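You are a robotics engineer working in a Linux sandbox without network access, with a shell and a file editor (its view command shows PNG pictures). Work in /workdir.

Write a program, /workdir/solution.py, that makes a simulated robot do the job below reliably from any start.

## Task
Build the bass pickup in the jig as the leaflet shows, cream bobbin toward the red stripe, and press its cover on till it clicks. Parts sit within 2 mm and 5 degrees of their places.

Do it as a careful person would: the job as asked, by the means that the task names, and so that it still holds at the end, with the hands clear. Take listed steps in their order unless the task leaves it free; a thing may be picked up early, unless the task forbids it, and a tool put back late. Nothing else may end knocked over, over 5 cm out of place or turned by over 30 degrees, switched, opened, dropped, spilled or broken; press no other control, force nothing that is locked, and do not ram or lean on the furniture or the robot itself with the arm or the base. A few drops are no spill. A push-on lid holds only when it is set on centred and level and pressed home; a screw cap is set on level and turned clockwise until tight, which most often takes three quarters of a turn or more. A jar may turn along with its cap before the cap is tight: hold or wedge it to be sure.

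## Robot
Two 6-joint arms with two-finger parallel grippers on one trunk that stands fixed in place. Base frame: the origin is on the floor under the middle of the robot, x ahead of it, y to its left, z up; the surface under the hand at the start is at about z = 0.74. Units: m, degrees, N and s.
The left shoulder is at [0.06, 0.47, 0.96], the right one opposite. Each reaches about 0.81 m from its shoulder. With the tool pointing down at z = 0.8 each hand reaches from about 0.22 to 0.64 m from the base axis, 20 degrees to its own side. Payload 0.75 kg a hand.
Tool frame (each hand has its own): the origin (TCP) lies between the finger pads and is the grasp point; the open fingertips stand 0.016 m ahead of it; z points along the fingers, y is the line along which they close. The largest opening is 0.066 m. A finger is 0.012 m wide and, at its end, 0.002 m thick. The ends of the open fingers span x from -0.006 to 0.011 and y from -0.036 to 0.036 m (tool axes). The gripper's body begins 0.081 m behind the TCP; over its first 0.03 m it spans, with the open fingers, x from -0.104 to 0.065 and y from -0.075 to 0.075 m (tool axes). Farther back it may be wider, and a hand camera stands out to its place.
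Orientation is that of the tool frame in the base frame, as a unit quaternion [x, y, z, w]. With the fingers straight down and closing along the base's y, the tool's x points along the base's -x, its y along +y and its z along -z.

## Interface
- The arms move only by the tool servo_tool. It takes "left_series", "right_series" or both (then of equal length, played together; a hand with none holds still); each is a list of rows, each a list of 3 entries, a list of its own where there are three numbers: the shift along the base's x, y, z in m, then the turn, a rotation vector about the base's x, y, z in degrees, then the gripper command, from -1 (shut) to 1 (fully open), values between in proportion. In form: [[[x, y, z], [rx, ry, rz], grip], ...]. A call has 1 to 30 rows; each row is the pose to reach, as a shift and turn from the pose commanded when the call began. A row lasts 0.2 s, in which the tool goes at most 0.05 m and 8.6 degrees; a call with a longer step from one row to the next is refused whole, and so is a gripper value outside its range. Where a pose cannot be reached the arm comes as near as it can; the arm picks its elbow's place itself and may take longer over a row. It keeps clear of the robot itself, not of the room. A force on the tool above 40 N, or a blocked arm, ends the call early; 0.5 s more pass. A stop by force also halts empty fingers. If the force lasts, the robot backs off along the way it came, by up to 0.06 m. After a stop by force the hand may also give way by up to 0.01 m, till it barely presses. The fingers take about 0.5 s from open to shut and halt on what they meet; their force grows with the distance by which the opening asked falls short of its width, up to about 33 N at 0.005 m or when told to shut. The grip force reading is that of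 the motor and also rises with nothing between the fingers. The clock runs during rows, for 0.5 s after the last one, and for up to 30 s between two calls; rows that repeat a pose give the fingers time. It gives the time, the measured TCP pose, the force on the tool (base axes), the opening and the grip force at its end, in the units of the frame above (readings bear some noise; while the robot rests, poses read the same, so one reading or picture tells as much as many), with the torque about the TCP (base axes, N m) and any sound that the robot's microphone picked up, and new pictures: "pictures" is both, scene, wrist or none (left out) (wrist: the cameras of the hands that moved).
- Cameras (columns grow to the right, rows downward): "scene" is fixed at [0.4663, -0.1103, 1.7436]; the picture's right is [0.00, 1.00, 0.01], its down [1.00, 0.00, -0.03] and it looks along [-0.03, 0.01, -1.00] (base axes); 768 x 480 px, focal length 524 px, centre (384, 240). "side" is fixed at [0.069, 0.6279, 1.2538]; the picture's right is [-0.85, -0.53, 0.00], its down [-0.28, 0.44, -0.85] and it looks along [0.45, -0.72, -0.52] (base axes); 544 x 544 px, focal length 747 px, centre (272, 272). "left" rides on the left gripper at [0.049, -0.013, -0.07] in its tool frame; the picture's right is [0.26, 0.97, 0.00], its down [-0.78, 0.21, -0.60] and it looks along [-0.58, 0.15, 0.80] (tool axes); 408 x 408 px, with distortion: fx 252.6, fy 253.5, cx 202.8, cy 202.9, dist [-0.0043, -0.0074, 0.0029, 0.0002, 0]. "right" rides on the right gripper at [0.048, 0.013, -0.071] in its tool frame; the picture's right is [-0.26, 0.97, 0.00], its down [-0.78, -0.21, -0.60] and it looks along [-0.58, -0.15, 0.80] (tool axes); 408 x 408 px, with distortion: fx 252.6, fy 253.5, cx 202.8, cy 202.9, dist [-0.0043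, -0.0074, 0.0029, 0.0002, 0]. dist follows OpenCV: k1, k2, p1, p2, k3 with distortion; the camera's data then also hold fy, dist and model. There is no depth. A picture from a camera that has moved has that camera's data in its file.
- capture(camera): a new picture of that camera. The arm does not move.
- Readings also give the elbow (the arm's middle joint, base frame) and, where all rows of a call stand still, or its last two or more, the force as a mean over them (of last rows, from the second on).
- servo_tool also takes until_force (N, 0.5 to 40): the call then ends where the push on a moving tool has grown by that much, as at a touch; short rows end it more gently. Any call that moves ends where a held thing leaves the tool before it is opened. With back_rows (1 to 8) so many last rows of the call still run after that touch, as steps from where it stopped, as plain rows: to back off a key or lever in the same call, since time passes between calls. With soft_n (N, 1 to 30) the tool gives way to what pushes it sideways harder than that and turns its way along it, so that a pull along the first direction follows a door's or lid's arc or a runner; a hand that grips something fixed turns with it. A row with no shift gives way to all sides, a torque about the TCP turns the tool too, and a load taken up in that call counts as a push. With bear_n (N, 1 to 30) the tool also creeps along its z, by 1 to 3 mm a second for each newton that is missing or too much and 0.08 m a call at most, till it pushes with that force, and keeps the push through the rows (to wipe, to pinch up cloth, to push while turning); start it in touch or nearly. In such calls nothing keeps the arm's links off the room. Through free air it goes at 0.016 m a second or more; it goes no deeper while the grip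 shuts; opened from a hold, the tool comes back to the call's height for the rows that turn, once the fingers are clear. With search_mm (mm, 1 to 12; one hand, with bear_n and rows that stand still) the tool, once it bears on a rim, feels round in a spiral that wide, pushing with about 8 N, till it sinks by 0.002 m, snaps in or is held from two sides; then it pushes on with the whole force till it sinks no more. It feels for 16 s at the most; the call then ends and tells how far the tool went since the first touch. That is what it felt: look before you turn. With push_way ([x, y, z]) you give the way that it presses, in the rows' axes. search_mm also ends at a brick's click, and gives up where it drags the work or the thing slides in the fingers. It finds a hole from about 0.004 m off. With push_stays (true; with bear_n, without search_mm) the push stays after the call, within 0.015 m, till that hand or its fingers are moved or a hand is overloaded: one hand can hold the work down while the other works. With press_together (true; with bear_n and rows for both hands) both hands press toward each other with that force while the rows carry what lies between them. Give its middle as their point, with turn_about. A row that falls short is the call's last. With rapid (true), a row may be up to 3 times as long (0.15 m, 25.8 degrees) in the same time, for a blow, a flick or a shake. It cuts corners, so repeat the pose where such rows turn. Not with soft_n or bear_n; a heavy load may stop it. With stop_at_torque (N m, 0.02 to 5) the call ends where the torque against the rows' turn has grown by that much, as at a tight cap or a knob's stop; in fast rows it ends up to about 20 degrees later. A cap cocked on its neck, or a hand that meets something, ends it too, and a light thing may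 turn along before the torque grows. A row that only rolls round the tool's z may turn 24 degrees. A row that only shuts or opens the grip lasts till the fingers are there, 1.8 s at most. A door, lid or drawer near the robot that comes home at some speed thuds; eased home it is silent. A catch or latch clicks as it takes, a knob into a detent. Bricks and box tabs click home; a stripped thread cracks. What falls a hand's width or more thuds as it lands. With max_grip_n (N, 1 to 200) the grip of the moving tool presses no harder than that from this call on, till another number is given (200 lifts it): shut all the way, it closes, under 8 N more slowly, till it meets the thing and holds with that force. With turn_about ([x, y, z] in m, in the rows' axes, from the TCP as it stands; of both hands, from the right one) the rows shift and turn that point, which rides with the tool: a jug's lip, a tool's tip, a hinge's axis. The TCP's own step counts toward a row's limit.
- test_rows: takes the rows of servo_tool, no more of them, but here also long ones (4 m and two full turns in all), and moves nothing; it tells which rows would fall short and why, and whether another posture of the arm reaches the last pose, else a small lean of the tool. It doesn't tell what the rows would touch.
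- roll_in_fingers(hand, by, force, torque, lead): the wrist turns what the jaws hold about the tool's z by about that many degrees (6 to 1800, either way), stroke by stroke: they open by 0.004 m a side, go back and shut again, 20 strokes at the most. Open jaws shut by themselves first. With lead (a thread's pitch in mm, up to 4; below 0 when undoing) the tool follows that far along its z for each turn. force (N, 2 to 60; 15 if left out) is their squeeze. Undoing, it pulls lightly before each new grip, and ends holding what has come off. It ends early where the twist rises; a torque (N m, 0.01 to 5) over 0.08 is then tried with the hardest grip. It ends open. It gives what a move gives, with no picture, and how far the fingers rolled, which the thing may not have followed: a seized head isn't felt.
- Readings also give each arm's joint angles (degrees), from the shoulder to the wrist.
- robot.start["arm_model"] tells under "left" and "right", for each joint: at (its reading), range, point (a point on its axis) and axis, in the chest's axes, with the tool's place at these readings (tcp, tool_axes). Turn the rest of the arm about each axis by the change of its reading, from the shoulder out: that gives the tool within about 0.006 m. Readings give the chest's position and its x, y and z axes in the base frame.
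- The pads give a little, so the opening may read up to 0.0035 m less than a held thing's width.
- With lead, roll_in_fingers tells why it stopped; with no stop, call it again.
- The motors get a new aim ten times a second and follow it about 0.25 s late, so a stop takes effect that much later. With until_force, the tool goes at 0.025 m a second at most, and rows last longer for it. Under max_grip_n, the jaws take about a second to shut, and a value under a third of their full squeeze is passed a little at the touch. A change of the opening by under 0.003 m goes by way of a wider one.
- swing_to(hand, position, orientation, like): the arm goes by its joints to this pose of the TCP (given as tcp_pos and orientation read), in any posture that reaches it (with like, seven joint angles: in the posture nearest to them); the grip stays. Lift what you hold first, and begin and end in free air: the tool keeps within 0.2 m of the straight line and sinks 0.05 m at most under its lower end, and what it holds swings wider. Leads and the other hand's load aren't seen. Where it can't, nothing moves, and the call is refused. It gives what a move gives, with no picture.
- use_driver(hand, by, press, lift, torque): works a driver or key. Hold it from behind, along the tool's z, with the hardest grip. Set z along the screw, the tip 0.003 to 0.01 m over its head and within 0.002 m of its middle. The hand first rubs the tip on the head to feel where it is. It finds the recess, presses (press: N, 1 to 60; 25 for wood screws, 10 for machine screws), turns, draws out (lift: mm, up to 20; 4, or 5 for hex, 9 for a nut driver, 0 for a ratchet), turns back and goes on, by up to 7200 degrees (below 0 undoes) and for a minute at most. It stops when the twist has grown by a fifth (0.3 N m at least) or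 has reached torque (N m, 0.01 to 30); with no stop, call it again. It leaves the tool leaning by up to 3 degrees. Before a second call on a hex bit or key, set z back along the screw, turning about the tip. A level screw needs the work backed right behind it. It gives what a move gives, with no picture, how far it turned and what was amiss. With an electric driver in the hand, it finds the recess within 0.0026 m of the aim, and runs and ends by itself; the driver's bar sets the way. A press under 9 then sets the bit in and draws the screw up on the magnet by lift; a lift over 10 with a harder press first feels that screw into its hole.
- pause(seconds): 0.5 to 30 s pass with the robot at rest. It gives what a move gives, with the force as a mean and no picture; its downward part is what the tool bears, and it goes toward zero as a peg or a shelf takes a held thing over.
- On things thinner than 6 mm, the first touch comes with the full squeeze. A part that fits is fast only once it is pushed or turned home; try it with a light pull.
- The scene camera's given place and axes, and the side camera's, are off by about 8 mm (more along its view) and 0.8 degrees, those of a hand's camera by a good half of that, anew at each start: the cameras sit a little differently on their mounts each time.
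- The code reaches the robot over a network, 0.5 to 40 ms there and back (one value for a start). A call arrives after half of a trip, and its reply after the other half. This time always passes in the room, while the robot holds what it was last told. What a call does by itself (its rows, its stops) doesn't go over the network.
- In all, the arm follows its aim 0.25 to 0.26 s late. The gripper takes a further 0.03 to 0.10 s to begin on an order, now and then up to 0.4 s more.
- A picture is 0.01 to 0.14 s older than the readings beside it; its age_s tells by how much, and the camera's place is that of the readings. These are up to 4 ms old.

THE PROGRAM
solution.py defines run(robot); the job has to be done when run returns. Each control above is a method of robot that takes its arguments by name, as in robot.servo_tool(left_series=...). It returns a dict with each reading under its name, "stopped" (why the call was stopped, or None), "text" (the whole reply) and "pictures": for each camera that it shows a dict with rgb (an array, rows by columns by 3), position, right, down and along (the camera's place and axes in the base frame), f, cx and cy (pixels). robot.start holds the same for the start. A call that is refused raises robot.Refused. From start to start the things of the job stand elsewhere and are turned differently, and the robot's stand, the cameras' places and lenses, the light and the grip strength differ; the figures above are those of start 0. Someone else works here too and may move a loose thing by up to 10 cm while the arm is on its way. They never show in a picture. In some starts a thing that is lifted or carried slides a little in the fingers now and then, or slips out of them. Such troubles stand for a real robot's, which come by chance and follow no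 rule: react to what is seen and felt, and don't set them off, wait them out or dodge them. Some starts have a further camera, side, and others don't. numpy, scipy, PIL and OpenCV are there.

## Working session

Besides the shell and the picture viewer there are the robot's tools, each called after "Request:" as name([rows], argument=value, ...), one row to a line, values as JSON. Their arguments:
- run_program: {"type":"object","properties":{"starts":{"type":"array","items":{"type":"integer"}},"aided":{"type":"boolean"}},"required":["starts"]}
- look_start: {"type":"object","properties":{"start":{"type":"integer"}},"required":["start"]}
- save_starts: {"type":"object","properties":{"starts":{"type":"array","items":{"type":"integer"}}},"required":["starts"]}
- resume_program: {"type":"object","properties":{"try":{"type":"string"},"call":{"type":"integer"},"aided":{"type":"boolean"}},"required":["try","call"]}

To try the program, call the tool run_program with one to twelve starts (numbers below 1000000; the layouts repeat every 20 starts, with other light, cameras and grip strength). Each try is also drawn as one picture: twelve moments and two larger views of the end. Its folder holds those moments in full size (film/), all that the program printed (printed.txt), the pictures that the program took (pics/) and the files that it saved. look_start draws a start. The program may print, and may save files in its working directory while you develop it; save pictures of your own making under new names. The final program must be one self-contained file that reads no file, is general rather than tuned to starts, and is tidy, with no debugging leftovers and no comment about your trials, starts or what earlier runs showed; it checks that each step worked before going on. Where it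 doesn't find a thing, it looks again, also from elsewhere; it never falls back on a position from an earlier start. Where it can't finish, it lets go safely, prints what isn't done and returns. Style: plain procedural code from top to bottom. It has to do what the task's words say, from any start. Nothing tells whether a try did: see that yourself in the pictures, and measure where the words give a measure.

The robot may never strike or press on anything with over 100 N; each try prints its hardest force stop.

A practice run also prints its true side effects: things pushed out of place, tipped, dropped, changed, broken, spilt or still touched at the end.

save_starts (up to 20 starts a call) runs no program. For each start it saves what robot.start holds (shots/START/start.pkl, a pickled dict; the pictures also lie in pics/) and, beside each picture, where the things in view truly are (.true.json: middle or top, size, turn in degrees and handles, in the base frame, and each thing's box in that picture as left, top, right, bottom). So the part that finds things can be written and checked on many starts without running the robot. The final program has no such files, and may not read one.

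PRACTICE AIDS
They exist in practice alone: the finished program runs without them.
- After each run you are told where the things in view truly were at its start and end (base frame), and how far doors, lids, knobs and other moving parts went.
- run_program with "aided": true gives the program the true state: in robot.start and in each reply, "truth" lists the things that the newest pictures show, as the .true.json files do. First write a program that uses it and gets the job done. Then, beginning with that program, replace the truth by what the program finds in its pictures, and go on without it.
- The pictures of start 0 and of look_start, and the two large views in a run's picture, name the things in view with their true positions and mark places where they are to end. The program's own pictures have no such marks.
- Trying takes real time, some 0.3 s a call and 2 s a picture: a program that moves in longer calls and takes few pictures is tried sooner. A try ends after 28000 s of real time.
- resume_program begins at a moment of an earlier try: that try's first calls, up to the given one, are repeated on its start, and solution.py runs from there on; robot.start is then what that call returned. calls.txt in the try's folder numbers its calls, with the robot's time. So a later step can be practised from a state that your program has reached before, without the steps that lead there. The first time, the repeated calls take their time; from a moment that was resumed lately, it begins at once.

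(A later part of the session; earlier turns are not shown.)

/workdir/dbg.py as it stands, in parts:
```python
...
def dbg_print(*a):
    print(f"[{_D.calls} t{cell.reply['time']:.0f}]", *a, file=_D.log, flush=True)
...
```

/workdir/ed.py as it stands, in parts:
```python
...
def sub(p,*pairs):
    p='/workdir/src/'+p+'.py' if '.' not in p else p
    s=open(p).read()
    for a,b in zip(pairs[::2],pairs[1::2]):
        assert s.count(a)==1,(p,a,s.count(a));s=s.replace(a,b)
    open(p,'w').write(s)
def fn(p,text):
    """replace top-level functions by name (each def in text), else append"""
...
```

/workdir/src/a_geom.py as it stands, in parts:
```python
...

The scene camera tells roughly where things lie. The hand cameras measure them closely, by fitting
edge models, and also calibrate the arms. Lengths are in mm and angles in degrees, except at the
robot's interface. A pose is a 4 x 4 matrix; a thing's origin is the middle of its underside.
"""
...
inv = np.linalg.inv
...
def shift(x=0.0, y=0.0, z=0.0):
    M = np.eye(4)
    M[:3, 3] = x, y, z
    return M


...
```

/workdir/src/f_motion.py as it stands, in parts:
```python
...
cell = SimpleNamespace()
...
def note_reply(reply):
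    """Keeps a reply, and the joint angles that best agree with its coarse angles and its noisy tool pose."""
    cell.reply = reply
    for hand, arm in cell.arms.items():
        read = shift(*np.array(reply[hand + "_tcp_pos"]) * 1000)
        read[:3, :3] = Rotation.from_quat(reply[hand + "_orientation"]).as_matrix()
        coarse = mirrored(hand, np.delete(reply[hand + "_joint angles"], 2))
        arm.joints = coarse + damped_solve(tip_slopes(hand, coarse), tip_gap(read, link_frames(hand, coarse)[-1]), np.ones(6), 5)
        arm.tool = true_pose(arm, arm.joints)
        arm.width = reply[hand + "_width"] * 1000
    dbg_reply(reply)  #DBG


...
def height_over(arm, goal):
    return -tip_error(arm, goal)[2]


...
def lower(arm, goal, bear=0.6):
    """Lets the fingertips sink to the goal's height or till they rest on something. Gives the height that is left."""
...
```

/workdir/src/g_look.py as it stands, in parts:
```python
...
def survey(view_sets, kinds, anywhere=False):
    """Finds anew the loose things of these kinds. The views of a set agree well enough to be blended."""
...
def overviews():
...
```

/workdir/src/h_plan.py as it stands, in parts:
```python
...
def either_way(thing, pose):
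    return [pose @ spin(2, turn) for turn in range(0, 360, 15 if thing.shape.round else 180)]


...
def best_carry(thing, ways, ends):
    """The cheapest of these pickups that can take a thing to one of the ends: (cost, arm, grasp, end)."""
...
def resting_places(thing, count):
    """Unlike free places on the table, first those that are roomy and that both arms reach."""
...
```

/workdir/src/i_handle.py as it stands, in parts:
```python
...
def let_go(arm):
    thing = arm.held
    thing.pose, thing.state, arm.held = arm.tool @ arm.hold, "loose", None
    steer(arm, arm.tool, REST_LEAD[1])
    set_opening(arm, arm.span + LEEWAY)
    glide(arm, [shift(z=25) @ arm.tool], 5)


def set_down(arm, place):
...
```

```bash
cd /workdir && cat src/g_look.py src/h_plan.py
```

```text
# ---------------------------------------------------------------- looking and calibrating

COUNTS = {"jig": 1, "holder": 1, "cover": 1, "rack": 1, "base plate": 1, "cream bobbin": 1, "spacer": 2,
          "ferrite bar": 1, "black bobbin": 1, "silver pole": 5, "gold pole": 5}
OVERVIEW_POSTURES = ((40, 25, 85, -40, 80, -90), (20, 35, 65, 10, 110, -5), (0, 35, 70, 25, 105, 20),
                     (30, 40, 55, 35, 100, 40), (20, 40, 55, 40, 75, 75), (25, 10, 105, 40, 55, 85))


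def things_of(kind):
    return [thing for thing in cell.things if thing.kind == kind]


def hull_of(thing):
    return apply(thing.pose, box_corners(0, 0, *thing.shape.size))


def heights_at(points, things, margin=0.0):
    """The height over the table of the tallest of these things within a margin of each point."""
    heights = np.zeros(points.shape[:-1])
    for thing in things:
        for *outline, height in thing.shape.solids:
            near = outside(points[..., :2], thing.pose, *outline) < margin
            heights[near] = np.maximum(heights[near], thing.pose[2, 3] + height - TABLE)
    return heights


def posed(view):
    """The view from where the calibration puts it, with the fingers masked."""
    arm = view.arm
    view.pose, view.hidden = true_pose(arm, view.joints) @ arm.mount, 0 * view.hidden
    return behind(view, [apply(inv(arm.mount), hull) for hull in finger_hulls(view.width)])


def hand_view(arm):
    """A picture by the hand's camera, taken once the arm is at rest."""
    note_reply(cell.robot.pause(seconds=0.5))
    view = make_view(cell.robot.capture(camera=arm.hand)["pictures"][arm.hand])
    dbg_count()  #DBG
    view.arm, view.joints, view.width = arm, arm.joints, arm.width
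    return posed(view)


def strain(hand, tool):
    """How awkward a tool pose is for an arm; infinite where it can't be reached, or meets the robot's chest."""
    if tool[2, 2] > -0.6:
        return np.inf
    joints = read_joints(cell.arms[hand], tool)
    if (joints < JOINT_LOW).any() or (joints > JOINT_HIGH).any() or apply(tool, BODY)[:, 0].min() < CHEST_FRONT:
        return np.inf
    return max(50 - joints[2], 0) ** 2 / 150 + max(30 - joints[4], 0) ** 2 / 100


def floors_for(kind, anywhere):
    """A map of the heights at which a thing of this kind may rest, -1 where it can't."""
    floors = np.where(cell.ground, 0, -1)
    for thing in sorted(cell.things, key=lambda thing: hull_of(thing)[:, 2].max()):
        near = outside(MAP, thing.pose, 0, 0, *thing.shape.size[:2]) < (3 if SHAPES[kind].round or anywhere else 8)
        if thing.kind == "rack":
            floors[near] = RAIL_TOP
        elif not anywhere:
            floors[near] = -1
        elif thing.state != "loose" and not thing.shape.round:
            floors[near] = 2 * round((hull_of(thing)[:, 2].max() - TABLE) / 2)
    return floors


def vantages(arm, point, distance):
    """Reachable tool poses from which the hand's camera looks at a point, the steepest first."""
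    poses = []
    for lean in (35, 20, 5):
        for yaw in range(-120, 121, 20):
            tool = spin(2, yaw) @ spin(1, lean) @ DOWN
            tool = shift(*point - apply(tool @ arm.mount, (0, -0.2 * distance, distance))) @ tool
            if strain(arm.hand, tool) < 2 and tip_of(tool)[2] > TRAVEL_HEIGHT and leaflet_room(tool) > 30:
                poses.append(tool)
    return poses


def survey(view_sets, kinds, anywhere=False):
    """Finds anew the loose things of these kinds. The views of a set agree well enough to be blended."""
    cell.things = [thing for thing in cell.things if thing.state != "loose" or thing.kind not in kinds]
    for kind in (kind for kind in kinds if len(things_of(kind)) < COUNTS[kind]):
        floors, spot = floors_for(kind, anywhere and kind != "rack"), spot_poles if SHAPES[kind].round else spot_parts
        spotted = [thing for views in view_sets for floor in np.unique(floors[floors >= 0])
                   for thing in spot(views, kind, floor, floors == floor)]
        for thing in spotted:
            thing.score -= 0.1 * sum(shape is thing.shape and norm(place - thing.pose[:3, 3]) < 12 for shape, place in cell.misses)
        for thing in sorted(spotted, key=lambda thing: -thing.score):
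            alone = all(outside(thing.pose[:2, 3], other.pose, 0, 0, *other.shape.size[:2]) > 9 for other in things_of(kind))
            if thing.score > 0.35 and alone and len(things_of(kind)) < COUNTS[kind]:
                cell.things.append(thing)
    dbg_survey(view_sets, kinds)  #DBG


def overviews():
    views = []
    for arm in sorted(cell.arms.values(), key=lambda arm: arm.parked):
        arm.opening = WIDE
        for joints in OVERVIEW_POSTURES:
            travel(arm, link_frames(arm.hand, mirrored(arm.hand, joints))[-1])
            views.append(hand_view(arm))
    return views


def find_fingers(arm, views):
    """Sets the camera's place on the hand by the open fingers' outline."""
    fingers, mounts = finger_shape(WIDE), []
    for view in views:
        view.hidden[:] = 0
        guesses = [sweep(view, fingers, inv(arm.mount) @ shift(z=z), 12) for z in (-10, -5, 0, 5, 10)]
        match = max((fit(view, fingers, guess, (6, 6, 6, 0.6, 0.6, 0.6), (10, 6, 4, 2.5)) for guess in guesses),
                    key=lambda match: match.found)
        dbg_fit("fingers", view, [(fingers, match.pose)], match)  #DBG
        if match.share > 0.6:
            mounts.append(to_six(inv(match.pose)))
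    if not mounts:
        raise Trouble(f"the {arm.hand} hand's camera doesn't show the fingers")
    arm.mount = from_six(np.median(mounts, 0))


def sight_marks(views, marks, radius):
    """Each mark that a view shows well, as (view, mark, its pose in the camera's frame, the root of its weight)."""
    sightings = []
    for view in map(posed, views):
        for mark in marks:
            guess = inv(view.pose) @ mark.pose
            if in_sight(view, pixels(view, apply(guess, mark.shape.edges[:, :3]))).mean() < 0.6 or norm(guess[:3, 3]) > 430:
                continue
            guess = sweep(view, mark.shape, guess, radius, np.linspace(-radius, radius, 7) / 6)
            match = fit(view, mark.shape, guess, (20, 20, 20, 6, 6, 6), (8, 6, 4, 3, 2.5, 2))
            dbg_fit("cal", view, [(mark.shape, match.pose)], match)  #DBG
            if match.share > 0.75 and match.found > 75:
                spread = match.spread + np.diag(np.square([0.2, 0.2, 0.2, 0.05, 0.05, 0.05]))
                sightings.append((view, mark, match.pose, np.linalg.cholesky(inv(spread)).T))
    return sightings


def solve_calibration(sightings, marks):
    """Fits both arms' joint offsets, and the marks' places, to all that the hands' cameras saw of the marks."""
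    arms = list(cell.arms.values())
    places = [flat(*mark.pose[:2, 3], TABLE, yaw_of(mark.pose)) for mark in marks]
    doubt = np.r_[[0.7, 0.4, 0.4, 3, 3, 3, 7, 4, 3] * len(arms), [30, 30, 5] * len(marks)]

    def misses(values):
        for arm, own in zip(arms, values[:18].reshape(2, 9)):
            arm.offsets, arm.base = own[:6], own[6:]
        for mark, place, (x, y, yaw) in zip(marks, places, values[18:].reshape(-1, 3)):
            mark.pose = place @ flat(x, y, 0, yaw)
        return np.concatenate([values / doubt] + [
            root @ to_six(inv(true_pose(view.arm, view.joints) @ view.arm.mount @ seen) @ mark.pose)
            for view, mark, seen, root in sightings])

    values = np.zeros(len(doubt))
    for loss in ("soft_l1", "cauchy"):
        values = least_squares(misses, values, loss=loss, f_scale=3.0, x_scale=doubt, ftol=1e-4).x
    misses(values)
    for arm in arms:
        arm.tool = true_pose(arm, arm.joints)


def close_views(arm, marks, views):
    """Views of the marks from postures as unlike as can be."""
    used, taken = [view.joints for view in views if view.arm is arm], []
    for mark in marks * 2:
        poses = vantages(arm, mark.pose[:3, 3], 190) or vantages(arm, mark.pose[:3, 3], 280)
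        if poses:
            travel(arm, max(poses, key=lambda tool: norm((joints_for(arm.hand, tool) - used) * (1, 2, 1, 1, 1.5, 0.4), axis=1).min()))
            used.append(arm.joints)
            taken.append(hand_view(arm))
    return taken


def calibrate():
    """Calibrates both arms on the large things that lie flat on the table. Gives the views that it took."""
    views = overviews()
    for arm in cell.arms.values():
        find_fingers(arm, [view for view in views if view.arm is arm])
    survey([[posed(view)] for view in views], ("jig", "holder", "cover"))
    marks = list(cell.things)
    solve_calibration(sight_marks(views, marks, 55), marks)
    cell.ground, cell.sides, cell.leaflet = spot_surroundings([posed(view) for view in views])
    for arm in sorted(cell.arms.values(), key=lambda arm: arm.parked):
        views += close_views(arm, marks, views)
    sightings = sight_marks(views, marks, 15)
    solve_calibration(sightings, marks)
    dbg_cal(sightings, marks)  #DBG
    for arm in cell.arms.values():
        if sum(sighting[0].arm is arm for sighting in sightings) < 3:
            raise Trouble(f"the {arm.hand} arm couldn't be calibrated")
    for mark in things_of("jig") + things_of("holder"):
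        mark.state = "fixed"
    return [posed(view) for view in views]


# ---------------------------------------------------------------- choosing grasps

BODY = np.array([(x, y, z) for x in np.linspace(-108, 70, 10) for y in np.linspace(-78, 78, 9) for z in (-76, -130)]
                + [(x, y, z) for x, z in ((68, -55), (82, -75)) for y in (-38, -19, 0, 19, 38)] + [(0, 0, -HAND)])
LEEWAY = 9.0


def finger_points(opening):
    return np.array([(3.5 + across * (5 + 0.28 * back) - 0.08 * back, side * (opening / 2 + y), 15.9 - back)
                     for back in (0, 3, 6, 10, 15, 20, 27, 35, 45, 60) for across in (-1, -0.5, 0, 0.5, 1)
                     for y in (0.1 * back, 2 + 0.43 * back) for side in (1, -1)])


def leaflet_room(tool):
    x, y, z = apply(tool, np.vstack([BODY, TIP])).T
    foot, low, high = cell.leaflet
    return np.maximum.reduce([0.58 * (z - TABLE) - 0.81 * (x - foot), low - y, y - high]).min()


def room(tool, opening, thing):
    """The least distance from the hand to all that it must not touch."""
    fingers, body = apply(tool, finger_points(opening)), apply(tool, BODY) - (0, 0, 3)
    beside = np.maximum(body[:, 2] - TABLE - 70, np.minimum(body[:, 1] - cell.sides[0], cell.sides[1] + 120 - body[:, 1]) + 30)
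    least = min(leaflet_room(tool) - 4, body[:, 2].min() - TABLE, beside.min())
    points = np.vstack([fingers, body[body[:, 2] < TABLE + 60]])
    for other in cell.things:
        if other is not thing and other.state in ("loose", "fixed") and norm(gap(other.pose, tool)[:2]) < 300:
            for x, y, length, width, height in other.shape.solids:
                local = apply(inv(other.pose), points) - (x, y, 0)
                least = min(least, np.maximum(np.max(abs(local[:, :2]) - (length / 2, width / 2), 1),
                                              local[:, 2] - height + 3).min())
    return least


def make_grasp(thing, turn, lean, cost=0.0, along=0.0, roll=0.0):
    """A way to hold a thing: the tool's pose in its frame, and the span between the fingers.

    Lean lifts the camera over the thing. Roll is about its length, and needs an approach from farther back.
    """
    height = (thing.shape.size[2] / 2 + 0.5 if roll else thing.shape.grip_height) + 5 * abs(np.sin(np.radians(lean)))
    pose = shift(along, 0, height) @ spin(2, turn) @ spin(0, roll) @ spin(1, lean) @ DOWN @ shift(*-TIP)
    return SimpleNamespace(pose=pose, span=thing.shape.size[1], back=abs(roll) / 2, cost=cost, passing=False)


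def grasps_of(thing):
    """All the ways to hold a thing, the best first. After trouble, chance has a say, so that other ways are tried."""
    if thing.shape.round:
        grasps = [make_grasp(thing, turn, lean, abs(lean - 10) / 15)
                  for turn in range(0, 360, 15) for lean in (-15, 0, 10, 20, 27, 33, 38)]
    elif "pole" in thing.kind:
        grasps = [make_grasp(thing, turn, lean, abs(lean) / 30) for turn in (0, 180) for lean in (-42, -20, 0, 15, 27, 38)]
    else:
        best = {"base plate": 0, "spacer": 3, "ferrite bar": 3, "cover": 7}.get(thing.kind, 12)
        grasps = [make_grasp(thing, turn, lean, abs(lean - best) / (6 + best) + abs(along) / 8 + abs(roll) / 2, along, roll)
                  for turn in (0, 180) for lean in (-20, -10, 0, 3, 7, 12, 18, 24, 29, 34) for along in (0, -10, 10, -20, 20)
                  for roll in ((0, -10, 10, -19, 19) if "bobbin" in thing.kind else (0,))]
    if thing.kind == "cover":
        grasps += [SimpleNamespace(pose=shift(y=y) @ grasp.pose, span=4.4, back=0, cost=grasp.cost + 5, passing=True)
                   for grasp in grasps for y in (-22, 22)]
    for grasp in grasps:
        grasp.cost += cell.chance.uniform(0, 1.5 * max(cell.troubles - 1, 0))
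    return sorted(grasps, key=lambda grasp: grasp.cost)


def grasp_cost(arm, thing, pose, grasp):
    tool = pose @ grasp.pose
    cost = strain(arm.hand, tool)
    if cost < np.inf:
        clear = room(tool, grasp.span + LEEWAY, thing)
        cost = max(cost, strain(arm.hand, raised(tool))) + 6 / clear if clear > 1 else np.inf
    return cost


def either_way(thing, pose):
    return [pose @ spin(2, turn) for turn in range(0, 360, 15 if thing.shape.round else 180)]


def pickups(thing, pose):
    """The ways to pick a thing up at a pose, the cheapest first, each as (cost, arm, grasp)."""
    ways = [(grasp.cost + grasp_cost(arm, thing, pose, grasp), arm, grasp)
            for grasp in grasps_of(thing) for arm in cell.arms.values()]
    return sorted((way for way in ways if way[0] < np.inf), key=lambda way: way[0])


def best_carry(thing, ways, ends):
    """The cheapest of these pickups that can take a thing to one of the ends: (cost, arm, grasp, end)."""
    best = (np.inf, None, None, None)
    for cost, arm, grasp in ways:
        for end in ends if cost < best[0] else []:
            if cost + strain(arm.hand, end @ grasp.pose) < best[0]:
                best = min(best, (cost + grasp_cost(arm, thing, end, grasp), arm, grasp, end), key=lambda way: way[0])
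    return best


def resting_places(thing, count):
    """Unlike free places on the table, first those that are roomy and that both arms reach."""
    places, (length, width, _) = [], thing.shape.size
    rim = np.array([(x, y, 0) for x in np.linspace(-length / 2, length / 2, 9) for y in (-width / 2, 0, width / 2)])
    spots = MAP[30:130:5, ::5][cell.ground[30:130:5, ::5]]
    farthest = np.max([norm(spots - shoulder(hand)[:2], axis=1) for hand in SIDE], 0)
    for yaw in (0,) if thing.shape.round else range(0, 180, 30):
        points = spots[:, None] + apply(spin(2, yaw), rim)[:, :2]
        margins = [points[..., 0] - 262, points[..., 1] - cell.sides[0] - 10, cell.sides[1] - 10 - points[..., 1]]
        margins += [outside(points, other.pose, 0, 0, *other.shape.size[:2]) for other in cell.things if other is not thing]
        places += [(40 / min(clear, 45) + np.clip(far - 560, 0, 150) / 25, *spot, yaw)
                   for spot, far, clear in zip(spots, farthest, np.min(margins, (0, 2))) if clear > 8]
    chosen = []
    for _, *place in sorted(places):
        if len(chosen) < count and all(norm(np.subtract(place, other)) > 25 for other in chosen):
            chosen.append(place)
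    return [flat(x, y, TABLE, yaw) for x, y, yaw in chosen]


def plan_carry(thing, ends):
    """The next carry toward one of the ends, straight there or to a resting place: (arm, grasp, where to, whether final)."""
    ways = pickups(thing, thing.pose)
    best = (*best_carry(thing, [way for way in ways if not way[2].passing], ends), True)
    for i, place in enumerate(resting_places(thing, 40) if ways and best[0] > max(12, ways[0][0] + 6) else []):
        if i < 5 or best[0] == np.inf:
            cost, *way = best_carry(thing, ways, either_way(thing, place))
            if cost + 5 < best[0]:
                cost += 5 + best_carry(thing, [way for way in pickups(thing, place) if not way[2].passing], ends)[0]
                best = min(best, (cost, *way, False), key=lambda way: way[0])
    if best[0] == np.inf:
        raise Trouble(f"no hand can get at the {thing.kind}")
    dbg_print("plan", thing.kind, round(best[0], 1), best[1].hand, to_six(best[2].pose @ DOWN).round(), to_six(best[3]).round(), best[4])  #DBG
    return best[1:]
```

```bash
cd /workdir && cat src/i_handle.py src/j_main.py dbg.py; cat lg.sh sm.sh
```

```text
# ---------------------------------------------------------------- measuring from close by

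RESTING = (3, 3, 0.3, 0.15, 0.15, 3)


def levelled(pose, height):
    return flat(*pose[:2, 3], height, yaw_of(pose))


def merit(match):
    return match.merit


def fit_rings(view, guess, radius):
    """Fits the face and the chamfer of a pole's top, either of which may show."""
    ticks = np.arange(-radius, radius + 0.1, 0.6)
    matches = [fit(view, POLE_RINGS, guess @ shift(x, y), (1, 1, 0.1, 0.01, 0.01, 0.01), (2, 1.5, 1.5))
               for x in ticks for y in ticks]
    return max(matches, key=lambda match: np.trace(inv(match.spread[:2, :2])))


def locate(view, thing):
    """Measures a loose thing near where it's thought to be."""
    shape = thing.shape
    if shape.round:
        best = fit(view, shape, sweep(view, shape, inv(view.pose) @ thing.pose, 10), (4, 4, 0.1, 0.01, 0.01, 0.01), (6, 6))
        best.pose, best.share = fit_rings(view, best.pose, 0.6).pose, best.share + 0.15
    else:
        best = seek_part(view, thing, shape)
        if best.share < 0.75 and shape is SHAPES[thing.kind] is not SHAPES_IN_JIG[thing.kind]:
            best = max(best, seek_part(view, thing, SHAPES_IN_JIG[thing.kind]), key=lambda match: match.share)
    dbg_fit("locate " + thing.kind, view, [(shape, best.pose)], best, to_six(inv(thing.pose) @ view.pose @ best.pose))  #DBG
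    if best.share < 0.48:
        cell.misses.append((shape, thing.pose[:3, 3]))
        raise Trouble(f"the {thing.kind} isn't where it was")
    thing.pose = view.pose @ best.pose


def seek_part(view, thing, shape):
    """The best fit of a loose part near its last pose: resting on what is known, or else tilted freely."""
    matches = []
    for x, y in ((0, 0), (0, 0), (8, 0), (-8, 0), (0, 8), (0, -8)):
        start = resting(thing, thing.pose @ shift(x, y)) if matches else thing.pose
        guess = sweep(view, shape, inv(view.pose) @ start, 12, np.linspace(-6, 6, 5))
        matches.append(fit(view, shape, inv(view.pose) @ resting(thing, view.pose @ guess), RESTING))
        matches.append(fit(view, shape, guess, (4, 4, 4, 8 if shape.size[1] > 20 else 0.2, 8, 4), (10, 8, 5, 3, 2.5)))
        matches[-1].share -= 0.12
        if matches[-2].share > 0.75:
            break
    return max(matches, key=lambda match: match.share)


def showing_part(view, thing, covers, frame):
    """The edges of a thing that the other things don't cover, in some frame."""
    rest = behind(view, [apply(inv(view.pose), hull_of(other)) for other in covers], 1)
    edges, M = SHAPES_IN_JIG[thing.kind].edges, inv(frame) @ thing.pose
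    edges = edges[in_sight(rest, pixels(view, apply(inv(view.pose) @ thing.pose, edges[:, :3])))]
    return np.c_[apply(M, edges[:, :3]), edges[:, 3:6] @ M[:3, :3].T, edges[:, 6:]]


def track(view, *covers):
    """Sets the jig, and then each part in it, to where this view shows them."""
    stack = things_of("jig") + cell.built
    layers = [(thing, stack[i + 1:] + list(covers)) for i, thing in enumerate(stack) if not thing.shape.round]
    jig = stack[0].pose
    whole = make_shape((0, 0, 0), [showing_part(view, thing, above, jig) for thing, above in layers], [])
    guess = inv(view.pose) @ levelled(jig, TABLE)
    match = max((fit(view, whole, start, RESTING, (4, 3, 2, 2)) for start in (guess, sweep(view, whole, guess, 3))), key=merit)
    dbg_fit("track", view, [(whole, match.pose)], match, to_six(inv(guess) @ match.pose))  #DBG
    if match.found < 15 or match.share < 0.4:
        return
    for thing in stack:
        thing.pose = view.pose @ match.pose @ inv(jig) @ thing.pose
    for thing, above in layers[1:]:
        own = make_shape((0, 0, 0), [showing_part(view, thing, above, thing.pose)], [])
        if len(own.edges) > 30:
            match = fit(view, own, inv(view.pose) @ thing.pose, (0.15, 0.15, 0.01, 0.01, 0.01, 0.15), (2.5, 2))
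            dbg_print("   own", thing.kind, match.found, match.seen, to_six(inv(thing.pose) @ view.pose @ match.pose)[[0, 1, 5]])  #DBG
            thing.pose = view.pose @ match.pose


def measure_hold(view):
    """Measures how a thing sits in the fingers just after the pick. A rolled grasp may have squared it to the pads."""
    arm, shape = view.arm, view.arm.held.shape
    guess = inv(arm.mount) @ arm.hold
    if shape.round:
        match = fit_rings(view, guess, 1.2)
    else:
        middle = shift(z=shape.size[2] / 2)
        squared = guess @ middle @ spin(0, np.degrees(np.arctan(arm.hold[1, 2] / arm.hold[1, 1]))) @ inv(middle)
        doubt = (1, 0.7, 1, 3, 3, 1) if shape.size[1] > 20 else (1, 0.5, 0.1, 0.1, 0.05, 1)
        match = max((fit(view, shape, start, doubt, (8, 5, 3, 2.5, 2)) for start in (guess, squared)), key=merit)
    dbg_fit("fresh " + arm.held.kind, view, [(shape, match.pose)], match, to_six(inv(guess) @ match.pose))  #DBG
    arm.hold = arm.mount @ match.pose


def measure_slide(view):
    """Measures how far the held thing has slid or pivoted in the fingers' plane since it was last measured.

    The depth of a narrow thing shows only faintly, so there a small change of depth isn't believed.
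    """
    arm, thing = view.arm, view.arm.held
    guess, shape = inv(arm.mount) @ arm.hold, SHAPES_IN_JIG[thing.kind]
    if thing.shape.round:
        doubt, reaches = (0.3, 0.3, 3, 0.01, 0.01, 0.01), (2, 1.5, 1.5)
        starts = [(x, y, z, 0, 0, 0) for x in (0, -0.7, 0.7) for y in (0, -0.7, 0.7) for z in (0, -4, -8)]
    else:
        doubt, reaches = (2, 0.3, 2, 1, 3, 0.3) if shape.size[1] > 20 else (2, 0.02, 2, 0.1, 1.5, 0.02), (5, 3, 2.5, 2)
        starts = [(x, 0, z, 0, pitch, 0) for x, z, pitch in ((0, 0, 0), (3, 0, 0), (-3, 0, 0), (0, -5, 0), (0, 0, 6), (0, 0, -6))]
    match = max((fit(view, shape, guess, doubt, reaches, start) for start in starts),
                key=lambda match: match.merit - 0.006 * norm(match.off))
    dbg_print("   slide", match.off)  #DBG
    if shape.size[1] < 20 and match.off[2] > -2.3:
        match = fit(view, shape, guess, (2, 0.5, 0.05, *doubt[3:]), reaches[1:], match.off * (1, 1, 0, 1, 1, 1))
    dbg_fit("hold " + thing.kind, view, [(shape, match.pose)], match, match.off)  #DBG
    arm.hold = arm.mount @ match.pose
    thing.pose = arm.tool @ arm.hold


def overlook(arm, point, leans):
    """A view with the open fingertips at a point, by the first of these leans that the hand can take."""
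    arm.opening = WIDE
    tools = [flat(*point, yaw_of(arm.tool @ spin(2, 90)) - 90) @ spin(1, lean) @ DOWN @ shift(*-TIP) for lean in leans]
    tools = [tool for tool in tools if strain(arm.hand, tool) < np.inf and room(tool, WIDE, None) > 5]
    glide(arm, tools[:1] or [arm.tool], 15)
    return hand_view(arm)


def inspect(arm, thing, base, place):
    """Measures a part that should be in its place on a base. Gives how far off it is, sideways and upward, at its ends."""
    height = thing.shape.size[2] + 25
    leans = (0, 8, 15, 38) if thing.shape.round else (24, 30, 17, 36, 10, 0)
    view = overlook(arm, apply(base.pose @ place, (0, 0, height)), leans)
    thing.pose = base.pose @ place
    track(view, thing)
    guess, shape = inv(view.pose) @ base.pose @ place, SHAPES_IN_JIG[thing.kind]
    if thing.shape.round:
        match = fit_rings(view, guess, 1.8)
    else:
        doubt = (2, 2, 2, 1.5 if shape.size[1] > 20 else 0.1, 1.5, 2)
        match = max((fit(view, shape, start, doubt) for start in (
            guess, sweep(view, shape, guess @ shift(z=3), 6, np.linspace(-6, 6, 7)))), key=merit)
    dbg_fit("seated " + thing.kind, view, [(shape, match.pose)], match, to_six(inv(guess) @ match.pose))  #DBG
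    if match.share < 0.4:
        raise Trouble(f"the {thing.kind} doesn't show in its place")
    thing.pose = view.pose @ match.pose
    corners = box_corners(0, 0, *shape.size)
    off = apply(inv(guess) @ match.pose, corners) - corners
    return norm(off[:, :2], axis=1).max(), off[:, 2].mean()


# ---------------------------------------------------------------- picking and placing

SQUEEZE = 25.0
DITHER = ((0, 0), (0, 0), (0.3, 0.2), (-0.3, -0.2), (-0.3, 0.3), (0.3, -0.3), (0.7, 0), (-0.7, 0))


def check_grip(arm):
    if not -2.3 < arm.width + 1 - arm.span < 1 + 0.17 * arm.span:
        raise Trouble(f"the {arm.held.kind} isn't between the fingers")


def pick(arm, thing, grasp):
    arm.opening = WIDE
    travel(arm, thing.pose @ shift(z=40) @ grasp.pose)
    locate(hand_view(arm), thing)
    goal, top = thing.pose @ grasp.pose, thing.shape.size[2] - thing.shape.grip_height
    arm.opening = grasp.span + LEEWAY
    glide(arm, [thing.pose @ shift(z=top + 7) @ grasp.pose @ shift(z=-grasp.back)], 10)
    settle(arm, thing.pose @ shift(z=top) @ grasp.pose @ shift(z=-grasp.back), 1.5, (-1, 8))
    glide(arm, [thing.pose @ shift(z=4) @ grasp.pose], 4)
    if thing.kind == "base plate":
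        lower(arm, shift(z=-1.5) @ goal, 0.2)
    else:
        settle(arm, goal, 0.5 if thing.shape.round else 0.8, (-1.3, 1.0) if thing.shape.grip_height > 1 else (-0.3, 1.8))
    set_opening(arm, 0, max_grip_n=SQUEEZE)
    arm.held, arm.hold, arm.span, thing.state = thing, inv(arm.tool) @ thing.pose, grasp.span, "held"
    dbg_print("gripped", arm.width, cell.reply[arm.hand + "_grasp_force"], to_six(grasp.pose @ arm.hold))  #DBG
    arm.hold[1, 3] = inv(grasp.pose)[1, 3]
    check_grip(arm)
    glide(arm, [shift(z=15) @ arm.tool], 5)
    if thing.shape is SHAPES[thing.kind]:
        view = hand_view(arm)
        check_grip(arm)
        measure_hold(view)


def let_go(arm):
    thing = arm.held
    thing.pose, thing.state, arm.held = arm.tool @ arm.hold, "loose", None
    steer(arm, arm.tool, REST_LEAD[1])
    set_opening(arm, arm.span + LEEWAY)
    glide(arm, [shift(z=25) @ arm.tool], 5)


def set_down(arm, place):
    goal = place @ inv(arm.hold)
    travel(arm, shift(z=25) @ goal)
    check_grip(arm)
    glide(arm, [shift(z=6) @ goal], 6)
    lower(arm, shift(z=-2) @ goal, 0.1)
    let_go(arm)


def aim(arm, base, place):
    """Looks at the held thing and the jig together. Gives the tool pose that puts it into its place on a base."""
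    view = hand_view(arm)
    check_grip(arm)
    measure_slide(view)
    track(view, arm.held)
    return base.pose @ place @ inv(arm.hold)


def insert(arm, base, place, rim, floor):
    """Lowers the held thing into its place, again and again till it goes in. Tells whether it did.

    It meets the rim of its place that far up. The fingers can go down to the floor, a height over the base.
    """
    travel(arm, shift(z=rim + 22) @ base.pose @ place @ inv(arm.hold))
    goal = aim(arm, base, place)
    glide(arm, [shift(z=rim + 8) @ goal], 6)
    for x, y in DITHER:
        settle(arm, shift(z=rim) @ goal, 1.0, (1.5, 5))
        goal = aim(arm, base, shift(x, y) @ place)
        spare = max(floor - apply(inv(base.pose) @ goal, finger_points(arm.width))[:, 2].min(), 0.5)
        settle(arm, shift(z=rim) @ goal, 0.25, (0.6, 3.5), arm.held.shape.size[0] / 2, 20)
        left = lower(arm, shift(z=spare) @ goal, 0.45)
        dbg_print("peck", round(rim, 1), round(spare, 1), round(left, 1), tip_error(arm, goal))  #DBG
        if left < 1.2:
            return True
        rim = max(rim, spare + left)
    return False


def press(thing, opening, bear):
    """Bears down on a part in the jig with both fingertips, this far apart. Gives the arm that did."""
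    ways = [(strain(hand, thing.pose @ grasp) + abs(lean) / 3, arm, grasp) for hand, arm in cell.arms.items()
            for turn in (0, 180) for lean in (0, 5, -5, 10, -10, 20, 30)
            for grasp in [shift(z=thing.shape.size[2] - thing.shape.grip_height) @ make_grasp(thing, turn, lean).pose]
            if room(thing.pose @ grasp, opening, thing) > 2]
    cost, arm, grasp = min(ways, key=lambda way: way[0], default=(np.inf, None, None))
    if cost == np.inf:
        raise Trouble(f"no hand can press on the {thing.kind}")
    goal, arm.opening = thing.pose @ grasp, opening
    travel(arm, shift(z=12) @ goal)
    settle(arm, goal, 0.6, (1.5, 6))
    dbg_print("pressed", lower(arm, shift(z=-20) @ goal, bear) - 20)
    steer(arm, arm.tool, REST_LEAD[1])
    glide(arm, [shift(z=25) @ arm.tool], 5)
    return arm


def resting(thing, pose):
    """The pose in which a thing would rest at this place, on whatever is under it."""
    length, width, _ = thing.shape.size
    under = np.array([(x, y, 0) for x in np.linspace(-0.5, 0.5, 35) * length for y in np.linspace(-0.5, 0.5, 13) * width])
    supports = [other for other in cell.things if other.state in ("fixed", "built") or other.kind == "rack"]
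    for _ in range(2):
        points = apply(pose, under)
        plane = np.c_[points[:, :2] - pose[:2, 3], np.ones(len(under))]
        a, b, z = linprog((0, 0, 1), -plane, -heights_at(points, supports), bounds=[(-0.7, 0.7)] * 2 + [(0, None)]).x
        tilt = np.degrees(np.arctan(np.hypot(a, b))) * np.array([b, -a]) / (np.hypot(a, b) + 1e-9)
        pose = moved(levelled(pose, TABLE + z), (0, 0, 0, *tilt, 0))
    return pose


# ---------------------------------------------------------------- the job

# Each step: the part, what it goes on, its place there, the height of that place's rim, how low the fingers may go.
# The jig's red stripe lies toward +y.
STEPS = [
    ("base plate", "jig", shift(z=JIG_TOP), 4, JIG_TOP),
    ("ferrite bar", "base plate", shift(z=1.8), 6, 1.8),
    ("spacer", "base plate", shift(0, -18.3, 1.8), 6, 1.8),
    ("spacer", "base plate", shift(0, 18.3, 1.8), 6, 1.8),
    ("black bobbin", "base plate", shift(0, -11.2, 8.3), 7.2, 8.3),
    ("cream bobbin", "base plate", shift(0, 11.2, 8.3), 7.2, 20.8),
    *[("silver pole", "black bobbin", shift(POLE_PITCH * i, 0, -6.5), 19, 17.5) for i in range(-2, 3)],
    *[("gold pole", "cream bobbin", shift(POLE_PITCH * i, 0, -6.5), 19, 17.5) for i in range(-2, 3)],
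    ("cover", "base plate", shift(z=1.8), 18.5, 16),
]


def recover(kind):
    """Frees the hands and looks for the things of a kind anew."""
    for arm in cell.arms.values():
        if arm.held and arm.width > 1.5:
            places = [end for place in resting_places(arm.held, 30) for end in either_way(arm.held, place)]
            grasp = SimpleNamespace(pose=inv(arm.hold), span=arm.span)
            place = best_carry(arm.held, [(0, arm, grasp)], places)[3]
            if place is not None:
                set_down(arm, place)
        if arm.held:
            let_go(arm)
    survey([overviews()], ("rack", kind), anywhere=True)


def stood_up(thing):
    """Poses in which a lying pole stands on either end at a free place, upright or near enough to right itself."""
    return [place @ flat(0, 0, 12, yaw) @ spin(1, pitch) @ shift(z=-4.75)
            for place in resting_places(thing, 4) for yaw in range(0, 360, 15) for pitch in (80, -80)]


def fetch(kind, base, place):
    """Picks up a loose thing so that it can go into its place, passing it by the table if need be: (arm, its place)."""
    loose = [thing for thing in things_of(kind) if thing.state == "loose"]
    if not loose:
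        raise Trouble(f"no loose {kind} is in sight")
    thing = min(loose, key=lambda thing: norm(gap(thing.pose, base.pose)[:2]))
    for _ in range(5):
        dbg_mark(kind)  #DBG
        upright = thing.shape is SHAPES[kind]
        arm, grasp, end, final = plan_carry(thing, either_way(thing, base.pose @ place) if upright else stood_up(thing))
        pick(arm, thing, grasp)
        if final and upright:
            return arm, inv(base.pose) @ end
        set_down(arm, end)
        if final:
            thing.shape, thing.pose = SHAPES[kind], flat(*apply(thing.pose, (0, 0, 4.75))[:2], TABLE)
    raise Trouble(f"the {kind} can't be brought to the jig")


def try_step(kind, base_kind, place, rim, floor):
    """Puts one part in and looks at it. Tells whether it sits right."""
    base = things_of(base_kind)[0]
    arm, end = fetch(kind, base, place)
    thing = arm.held
    went_in = insert(arm, base, end, rim, floor)
    let_go(arm)
    aside, above = inspect(arm, thing, base, place)
    if kind == "cover":
        aside, above = inspect(press(thing, 42, 1.5), thing, base, place)
    elif "bobbin" in kind and aside < 1.5 and above > 1:
        aside, above = inspect(press(thing, 14, 0.8), thing, base, place)
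    dbg_print("result", went_in, aside, above)  #DBG
    if aside > 1.6 or above > 1.5:
        return False
    off = inv(base.pose @ place) @ thing.pose
    thing.pose, thing.state = base.pose @ place @ levelled(off, 0), "built"
    cell.built.append(thing)
    return True


def run(robot):
    vars(cell).update(robot=robot, arms={hand: make_arm(hand) for hand in ("left", "right")}, things=[], built=[], misses=[], troubles=0, chance=np.random.default_rng(0),
                      ground=MAP[..., 0] < 640, sides=(-450, 300), leaflet=(585, -1000, 1000))
    note_reply(robot.start)
    for arm in cell.arms.values():
        lose_step(arm)
    if not dbg_resume():  #DBG
        views = calibrate()
        cell.ground, cell.sides, cell.leaflet = spot_surroundings(views)
        survey([views], COUNTS)
    for step in STEPS[len(cell.built):DBG_STEPS]:
        for cell.troubles in range(4):
            try:
                if try_step(*step):
                    break
            except Trouble as trouble:
                dbg_print("TROUBLE", trouble)
                recover(step[0])
        else:
            return



# ---- development only
import pickle, traceback, time, base64, zlib
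np.set_printoptions(suppress=True, linewidth=220, precision=2)
_D = SimpleNamespace(calls=-1, log=open('log.txt', 'w'), n=0, views=[], truth=None, steer=[])
def dbg_print(*a):
    print(f"[{_D.calls} t{cell.reply['time']:.0f}]", *a, file=_D.log, flush=True)
def dbg_count():
    _D.calls += 1
def dbg_reply(r):
    _D.calls += 1
    if r.get('truth'): _D.truth = r['truth']
    extra = [l for l in r['text'].split('\n') if not l.startswith(('time', 'left_', 'right_', 'chest', 'picture'))] if _D.calls else []
    if extra or r.get('stopped'): dbg_print('TEXT', r.get('stopped'), [e[:200] for e in extra][:4])
def dbg_steer(arm, goal, step, lead, before):
    _D.steer.append((_D.calls, arm.hand, step, lead, before, arm.joints, tip_error(arm, goal), arm.bias, cell.reply[arm.hand + '_wrist_force']))
    dbg_print('  st', tip_error(arm, goal), 'z%.1f' % (tip_of(arm.tool)[2] - TABLE), 'lead', lead[1:3], 'Fz', cell.reply[arm.hand + '_wrist_force'][2])
def dbg_fit(tag, view, items, match, off=''):
    _D.n += 1
    dbg_print(f'#{_D.n}', tag, f'{match.found}/{match.seen}', off)
    _D.views.append((_D.n, tag, view.lens, view.pose, np.packbits(view.hidden), [(s.edges.astype(np.float32), s.size, s.round, M) for s, M in items], (_D.truth, getattr(view, 'joints', None), view.arm.hand, {k: v for k, v in cell.reply.items() if k not in ('pictures', 'truth', 'text')})))
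def dbg_survey(sets, kinds):
    for v in sum(sets, []): dbg_fit('survey', v, [(t.shape, inv(v.pose) @ t.pose) for t in cell.things], SimpleNamespace(found=0, seen=0))
    dbg_print('survey', *[f'{'' if t.shape is SHAPES[t.kind] else 'L'}{t.kind[:4]}{t.pose[2,3]-TABLE:.0f}({t.pose[0,3]:.0f},{t.pose[1,3]:.0f},{yaw_of(t.pose):.0f}):{t.score:.2f}' for t in cell.things if t.state == 'loose' and t.kind in kinds])
def dbg_cal(sightings, marks):
    for arm in cell.arms.values(): dbg_print('cal', arm.hand, arm.offsets, arm.base, to_six(inv(make_arm(arm.hand).mount) @ arm.mount))
    R = np.array([to_six(inv(true_pose(v.arm, v.joints) @ v.arm.mount @ s) @ m.pose) for v, m, s, r in sightings])
    dbg_print('cal resid', len(R), abs(R).max(0), R.std(0), [to_six(m.pose)[[0, 1, 5]] for m in marks])
def dbg_mark(tag):
    dbg_print('MARK', tag)
    pickle.dump({k: v for k, v in vars(cell).items() if k not in ('robot', 'reply')}, open(f'state{_D.calls}.pkl', 'wb'))
def dbg_resume():
    if not DBG_STATE or cell.reply['time'] < 1: return False
    vars(cell).update(pickle.loads(zlib.decompress(base64.b64decode(DBG_STATE))))
    for t in cell.things: t.shape = SHAPES['lying ' + t.kind] if t.shape.size[2] != SHAPES[t.kind].size[2] else SHAPES[t.kind]
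    for a in cell.arms.values():
        for k, v in vars(make_arm(a.hand)).items(): vars(a).setdefault(k, v)
    note_reply(cell.reply); _D.calls = DBG_CALL
    return True
_run = run
def run(robot):
    try: _run(robot)
    except Exception: dbg_print(traceback.format_exc()); print(traceback.format_exc()[-400:])
    dbg_mark('end')
    pickle.dump(_D.views, open('views.pkl', 'wb')); pickle.dump(_D.steer, open('steer.pkl', 'wb'))
# lg.sh RUN START [from-regex] : log after the first mark
sed -n "/${3:-MARK}/,\$p" runs/$(printf %03d $1)_start$2/log.txt | grep -vE '^ |Traceback' | sed 's/array//g; s/  */ /g; s/\[ /[/g; s/ \]/]/g' | cut -c1-${W:-170}
# sm.sh RUN [regex]: short summary of all starts
for d in runs/$(printf %03d $1)_start*; do echo "== $d"; grep -E "${2:-TROUBLE|Error|TEXT}" $d/log.txt | sed 's/array//g; s/  */ /g; s/\[ /[/g; s/ \]/]/g' | cut -c1-${W:-170}; done
```

```bash
cd /workdir && cat ed.py && ./sm.sh 24 TEXT | head -40; ls runs | tail -5
```

```text
import re
def sub(p,*pairs):
    p='/workdir/src/'+p+'.py' if '.' not in p else p
    s=open(p).read()
    for a,b in zip(pairs[::2],pairs[1::2]):
        assert s.count(a)==1,(p,a,s.count(a));s=s.replace(a,b)
    open(p,'w').write(s)
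def fn(p,text):
    """replace top-level functions by name (each def in text), else append"""
    p='/workdir/src/'+p+'.py' if '.' not in p else p
    s=open(p).read();last=None
    for part in re.split(r'\n\n\n(?=def )',text.strip('\n')):
        name=re.match(r'def (\w+)',part).group(1);m=re.search(r'^def '+name+r'\(.*?(?=\n\n\n|\n?\Z)',s,re.S|re.M)
        if m: s=s[:m.start()]+part+s[m.end():];last=m.start()+len(part)
        elif last: s=s[:last]+'\n\n\n'+part+s[last:];last+=3+len(part)
        else: s=s.rstrip('\n')+'\n\n\n'+part+'\n\n\n'
    open(p,'w').write(s)
def rm(p,*names):
    p='/workdir/src/'+p+'.py';s=open(p).read()
    for name in names:
        s,n=re.subn(r'^def '+name+r'\(.*?(\n\n\n|\Z)','',s,1,re.S|re.M);assert n,name
    open(p,'w').write(s)
== runs/024_start1
[845 t993] TEXT None ['heard: snap']
== runs/024_start11
== runs/024_start13
== runs/024_start3
[103 t209] TEXT stopped in row 8 (right hand): the held thing left the tool; the commanded pose is now the measured one ['stopped in row 8 (right hand): the held thing le
[158 t291] TEXT stopped in row 7 (right hand): the held thing left the tool; the commanded pose is now the measured one ['stopped in row 7 (right hand): the held thing le
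024_start11
024_start13
024_start3
025_start3
026_start3
```

View /workdir/start0/pics/000_scene.png

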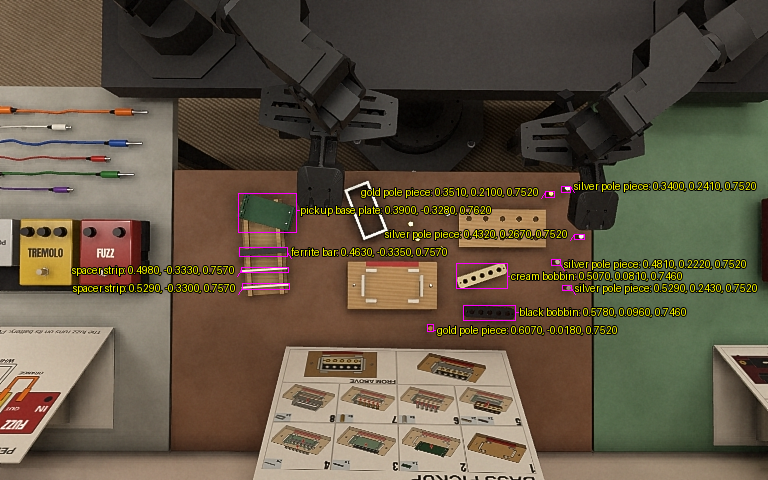

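```bash
cd /workdir && cat > e1.py <<'EOF'
from ed import *
sub('a_geom','''The scene camera tells roughly where things lie. The hand cameras measure them closely, by fitting
edge models, and also calibrate the arms. Lengths''','''The hand cameras find the things and measure them, by fitting edge models. The same models calibrate
the arms, whose readings are off by some degrees. Lengths''',
''' are in mm and angles in degrees, except at the
robot's interface. A pose is a 4 x 4 matrix; a thing's origin is the middle of its underside.''',''' are in mm and angles in degrees, except at
the robot's interface. A pose is a 4 x 4 matrix; a thing's origin is the middle of its underside.''')
sub('f_motion','''    cell.reply = reply
''','''    cell.reply = reply
    cell.clicked |= any("heard" in line and ("snap" in line or "click" in line) for line in reply["text"].splitlines())
''')
sub('i_handle','''    dbg_print("pressed", lower(arm, shift(z=-20) @ goal, bear) - 20)
''','''    lower(arm, shift(z=-20) @ goal, bear)
    dbg_print("pressed", height_over(arm, goal))  #DBG
''')
fn('j_main','''
def free_hands():
    """Puts what a hand still holds on a free place, or else lets go of it where it is."""
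    for arm in cell.arms.values():
        if arm.held and arm.width > 1.5:
            places = [end for place in resting_places(arm.held, 30) for end in either_way(arm.held, place)]
            grasp = SimpleNamespace(pose=inv(arm.hold), span=arm.span)
            place = best_carry(arm.held, [(0, arm, grasp)], places)[3]
            if place is not None:
                set_down(arm, place)
        if arm.held:
            let_go(arm)


def recover(kind):
    """Frees the hands and looks for the things of a kind anew."""
    free_hands()
    survey([overviews()], ("rack", kind), anywhere=True)
''')
s=open('src/j_main.py').read()
a=s.index('def free_hands');b=s.index('def recover',a)
blk=s[a:b] if b>a else None
print(s[s.index('def recover')-10:][:300])
EOF
python e1.py; grep -n "^def " src/j_main.py
```

```text
18:def recover(kind):
24:def stood_up(thing):
30:def fetch(kind, base, place):
49:def try_step(kind, base_kind, place, rim, floor):
70:def run(robot):
92:def free_hands():Traceback (most recent call last):
  File "/workdir/e1.py", line 36, in <module>
    a=s.index('def free_hands');b=s.index('def recover',a)
                                  ~~~~~~~^^^^^^^^^^^^^^^^^
ValueError: substring not found
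```

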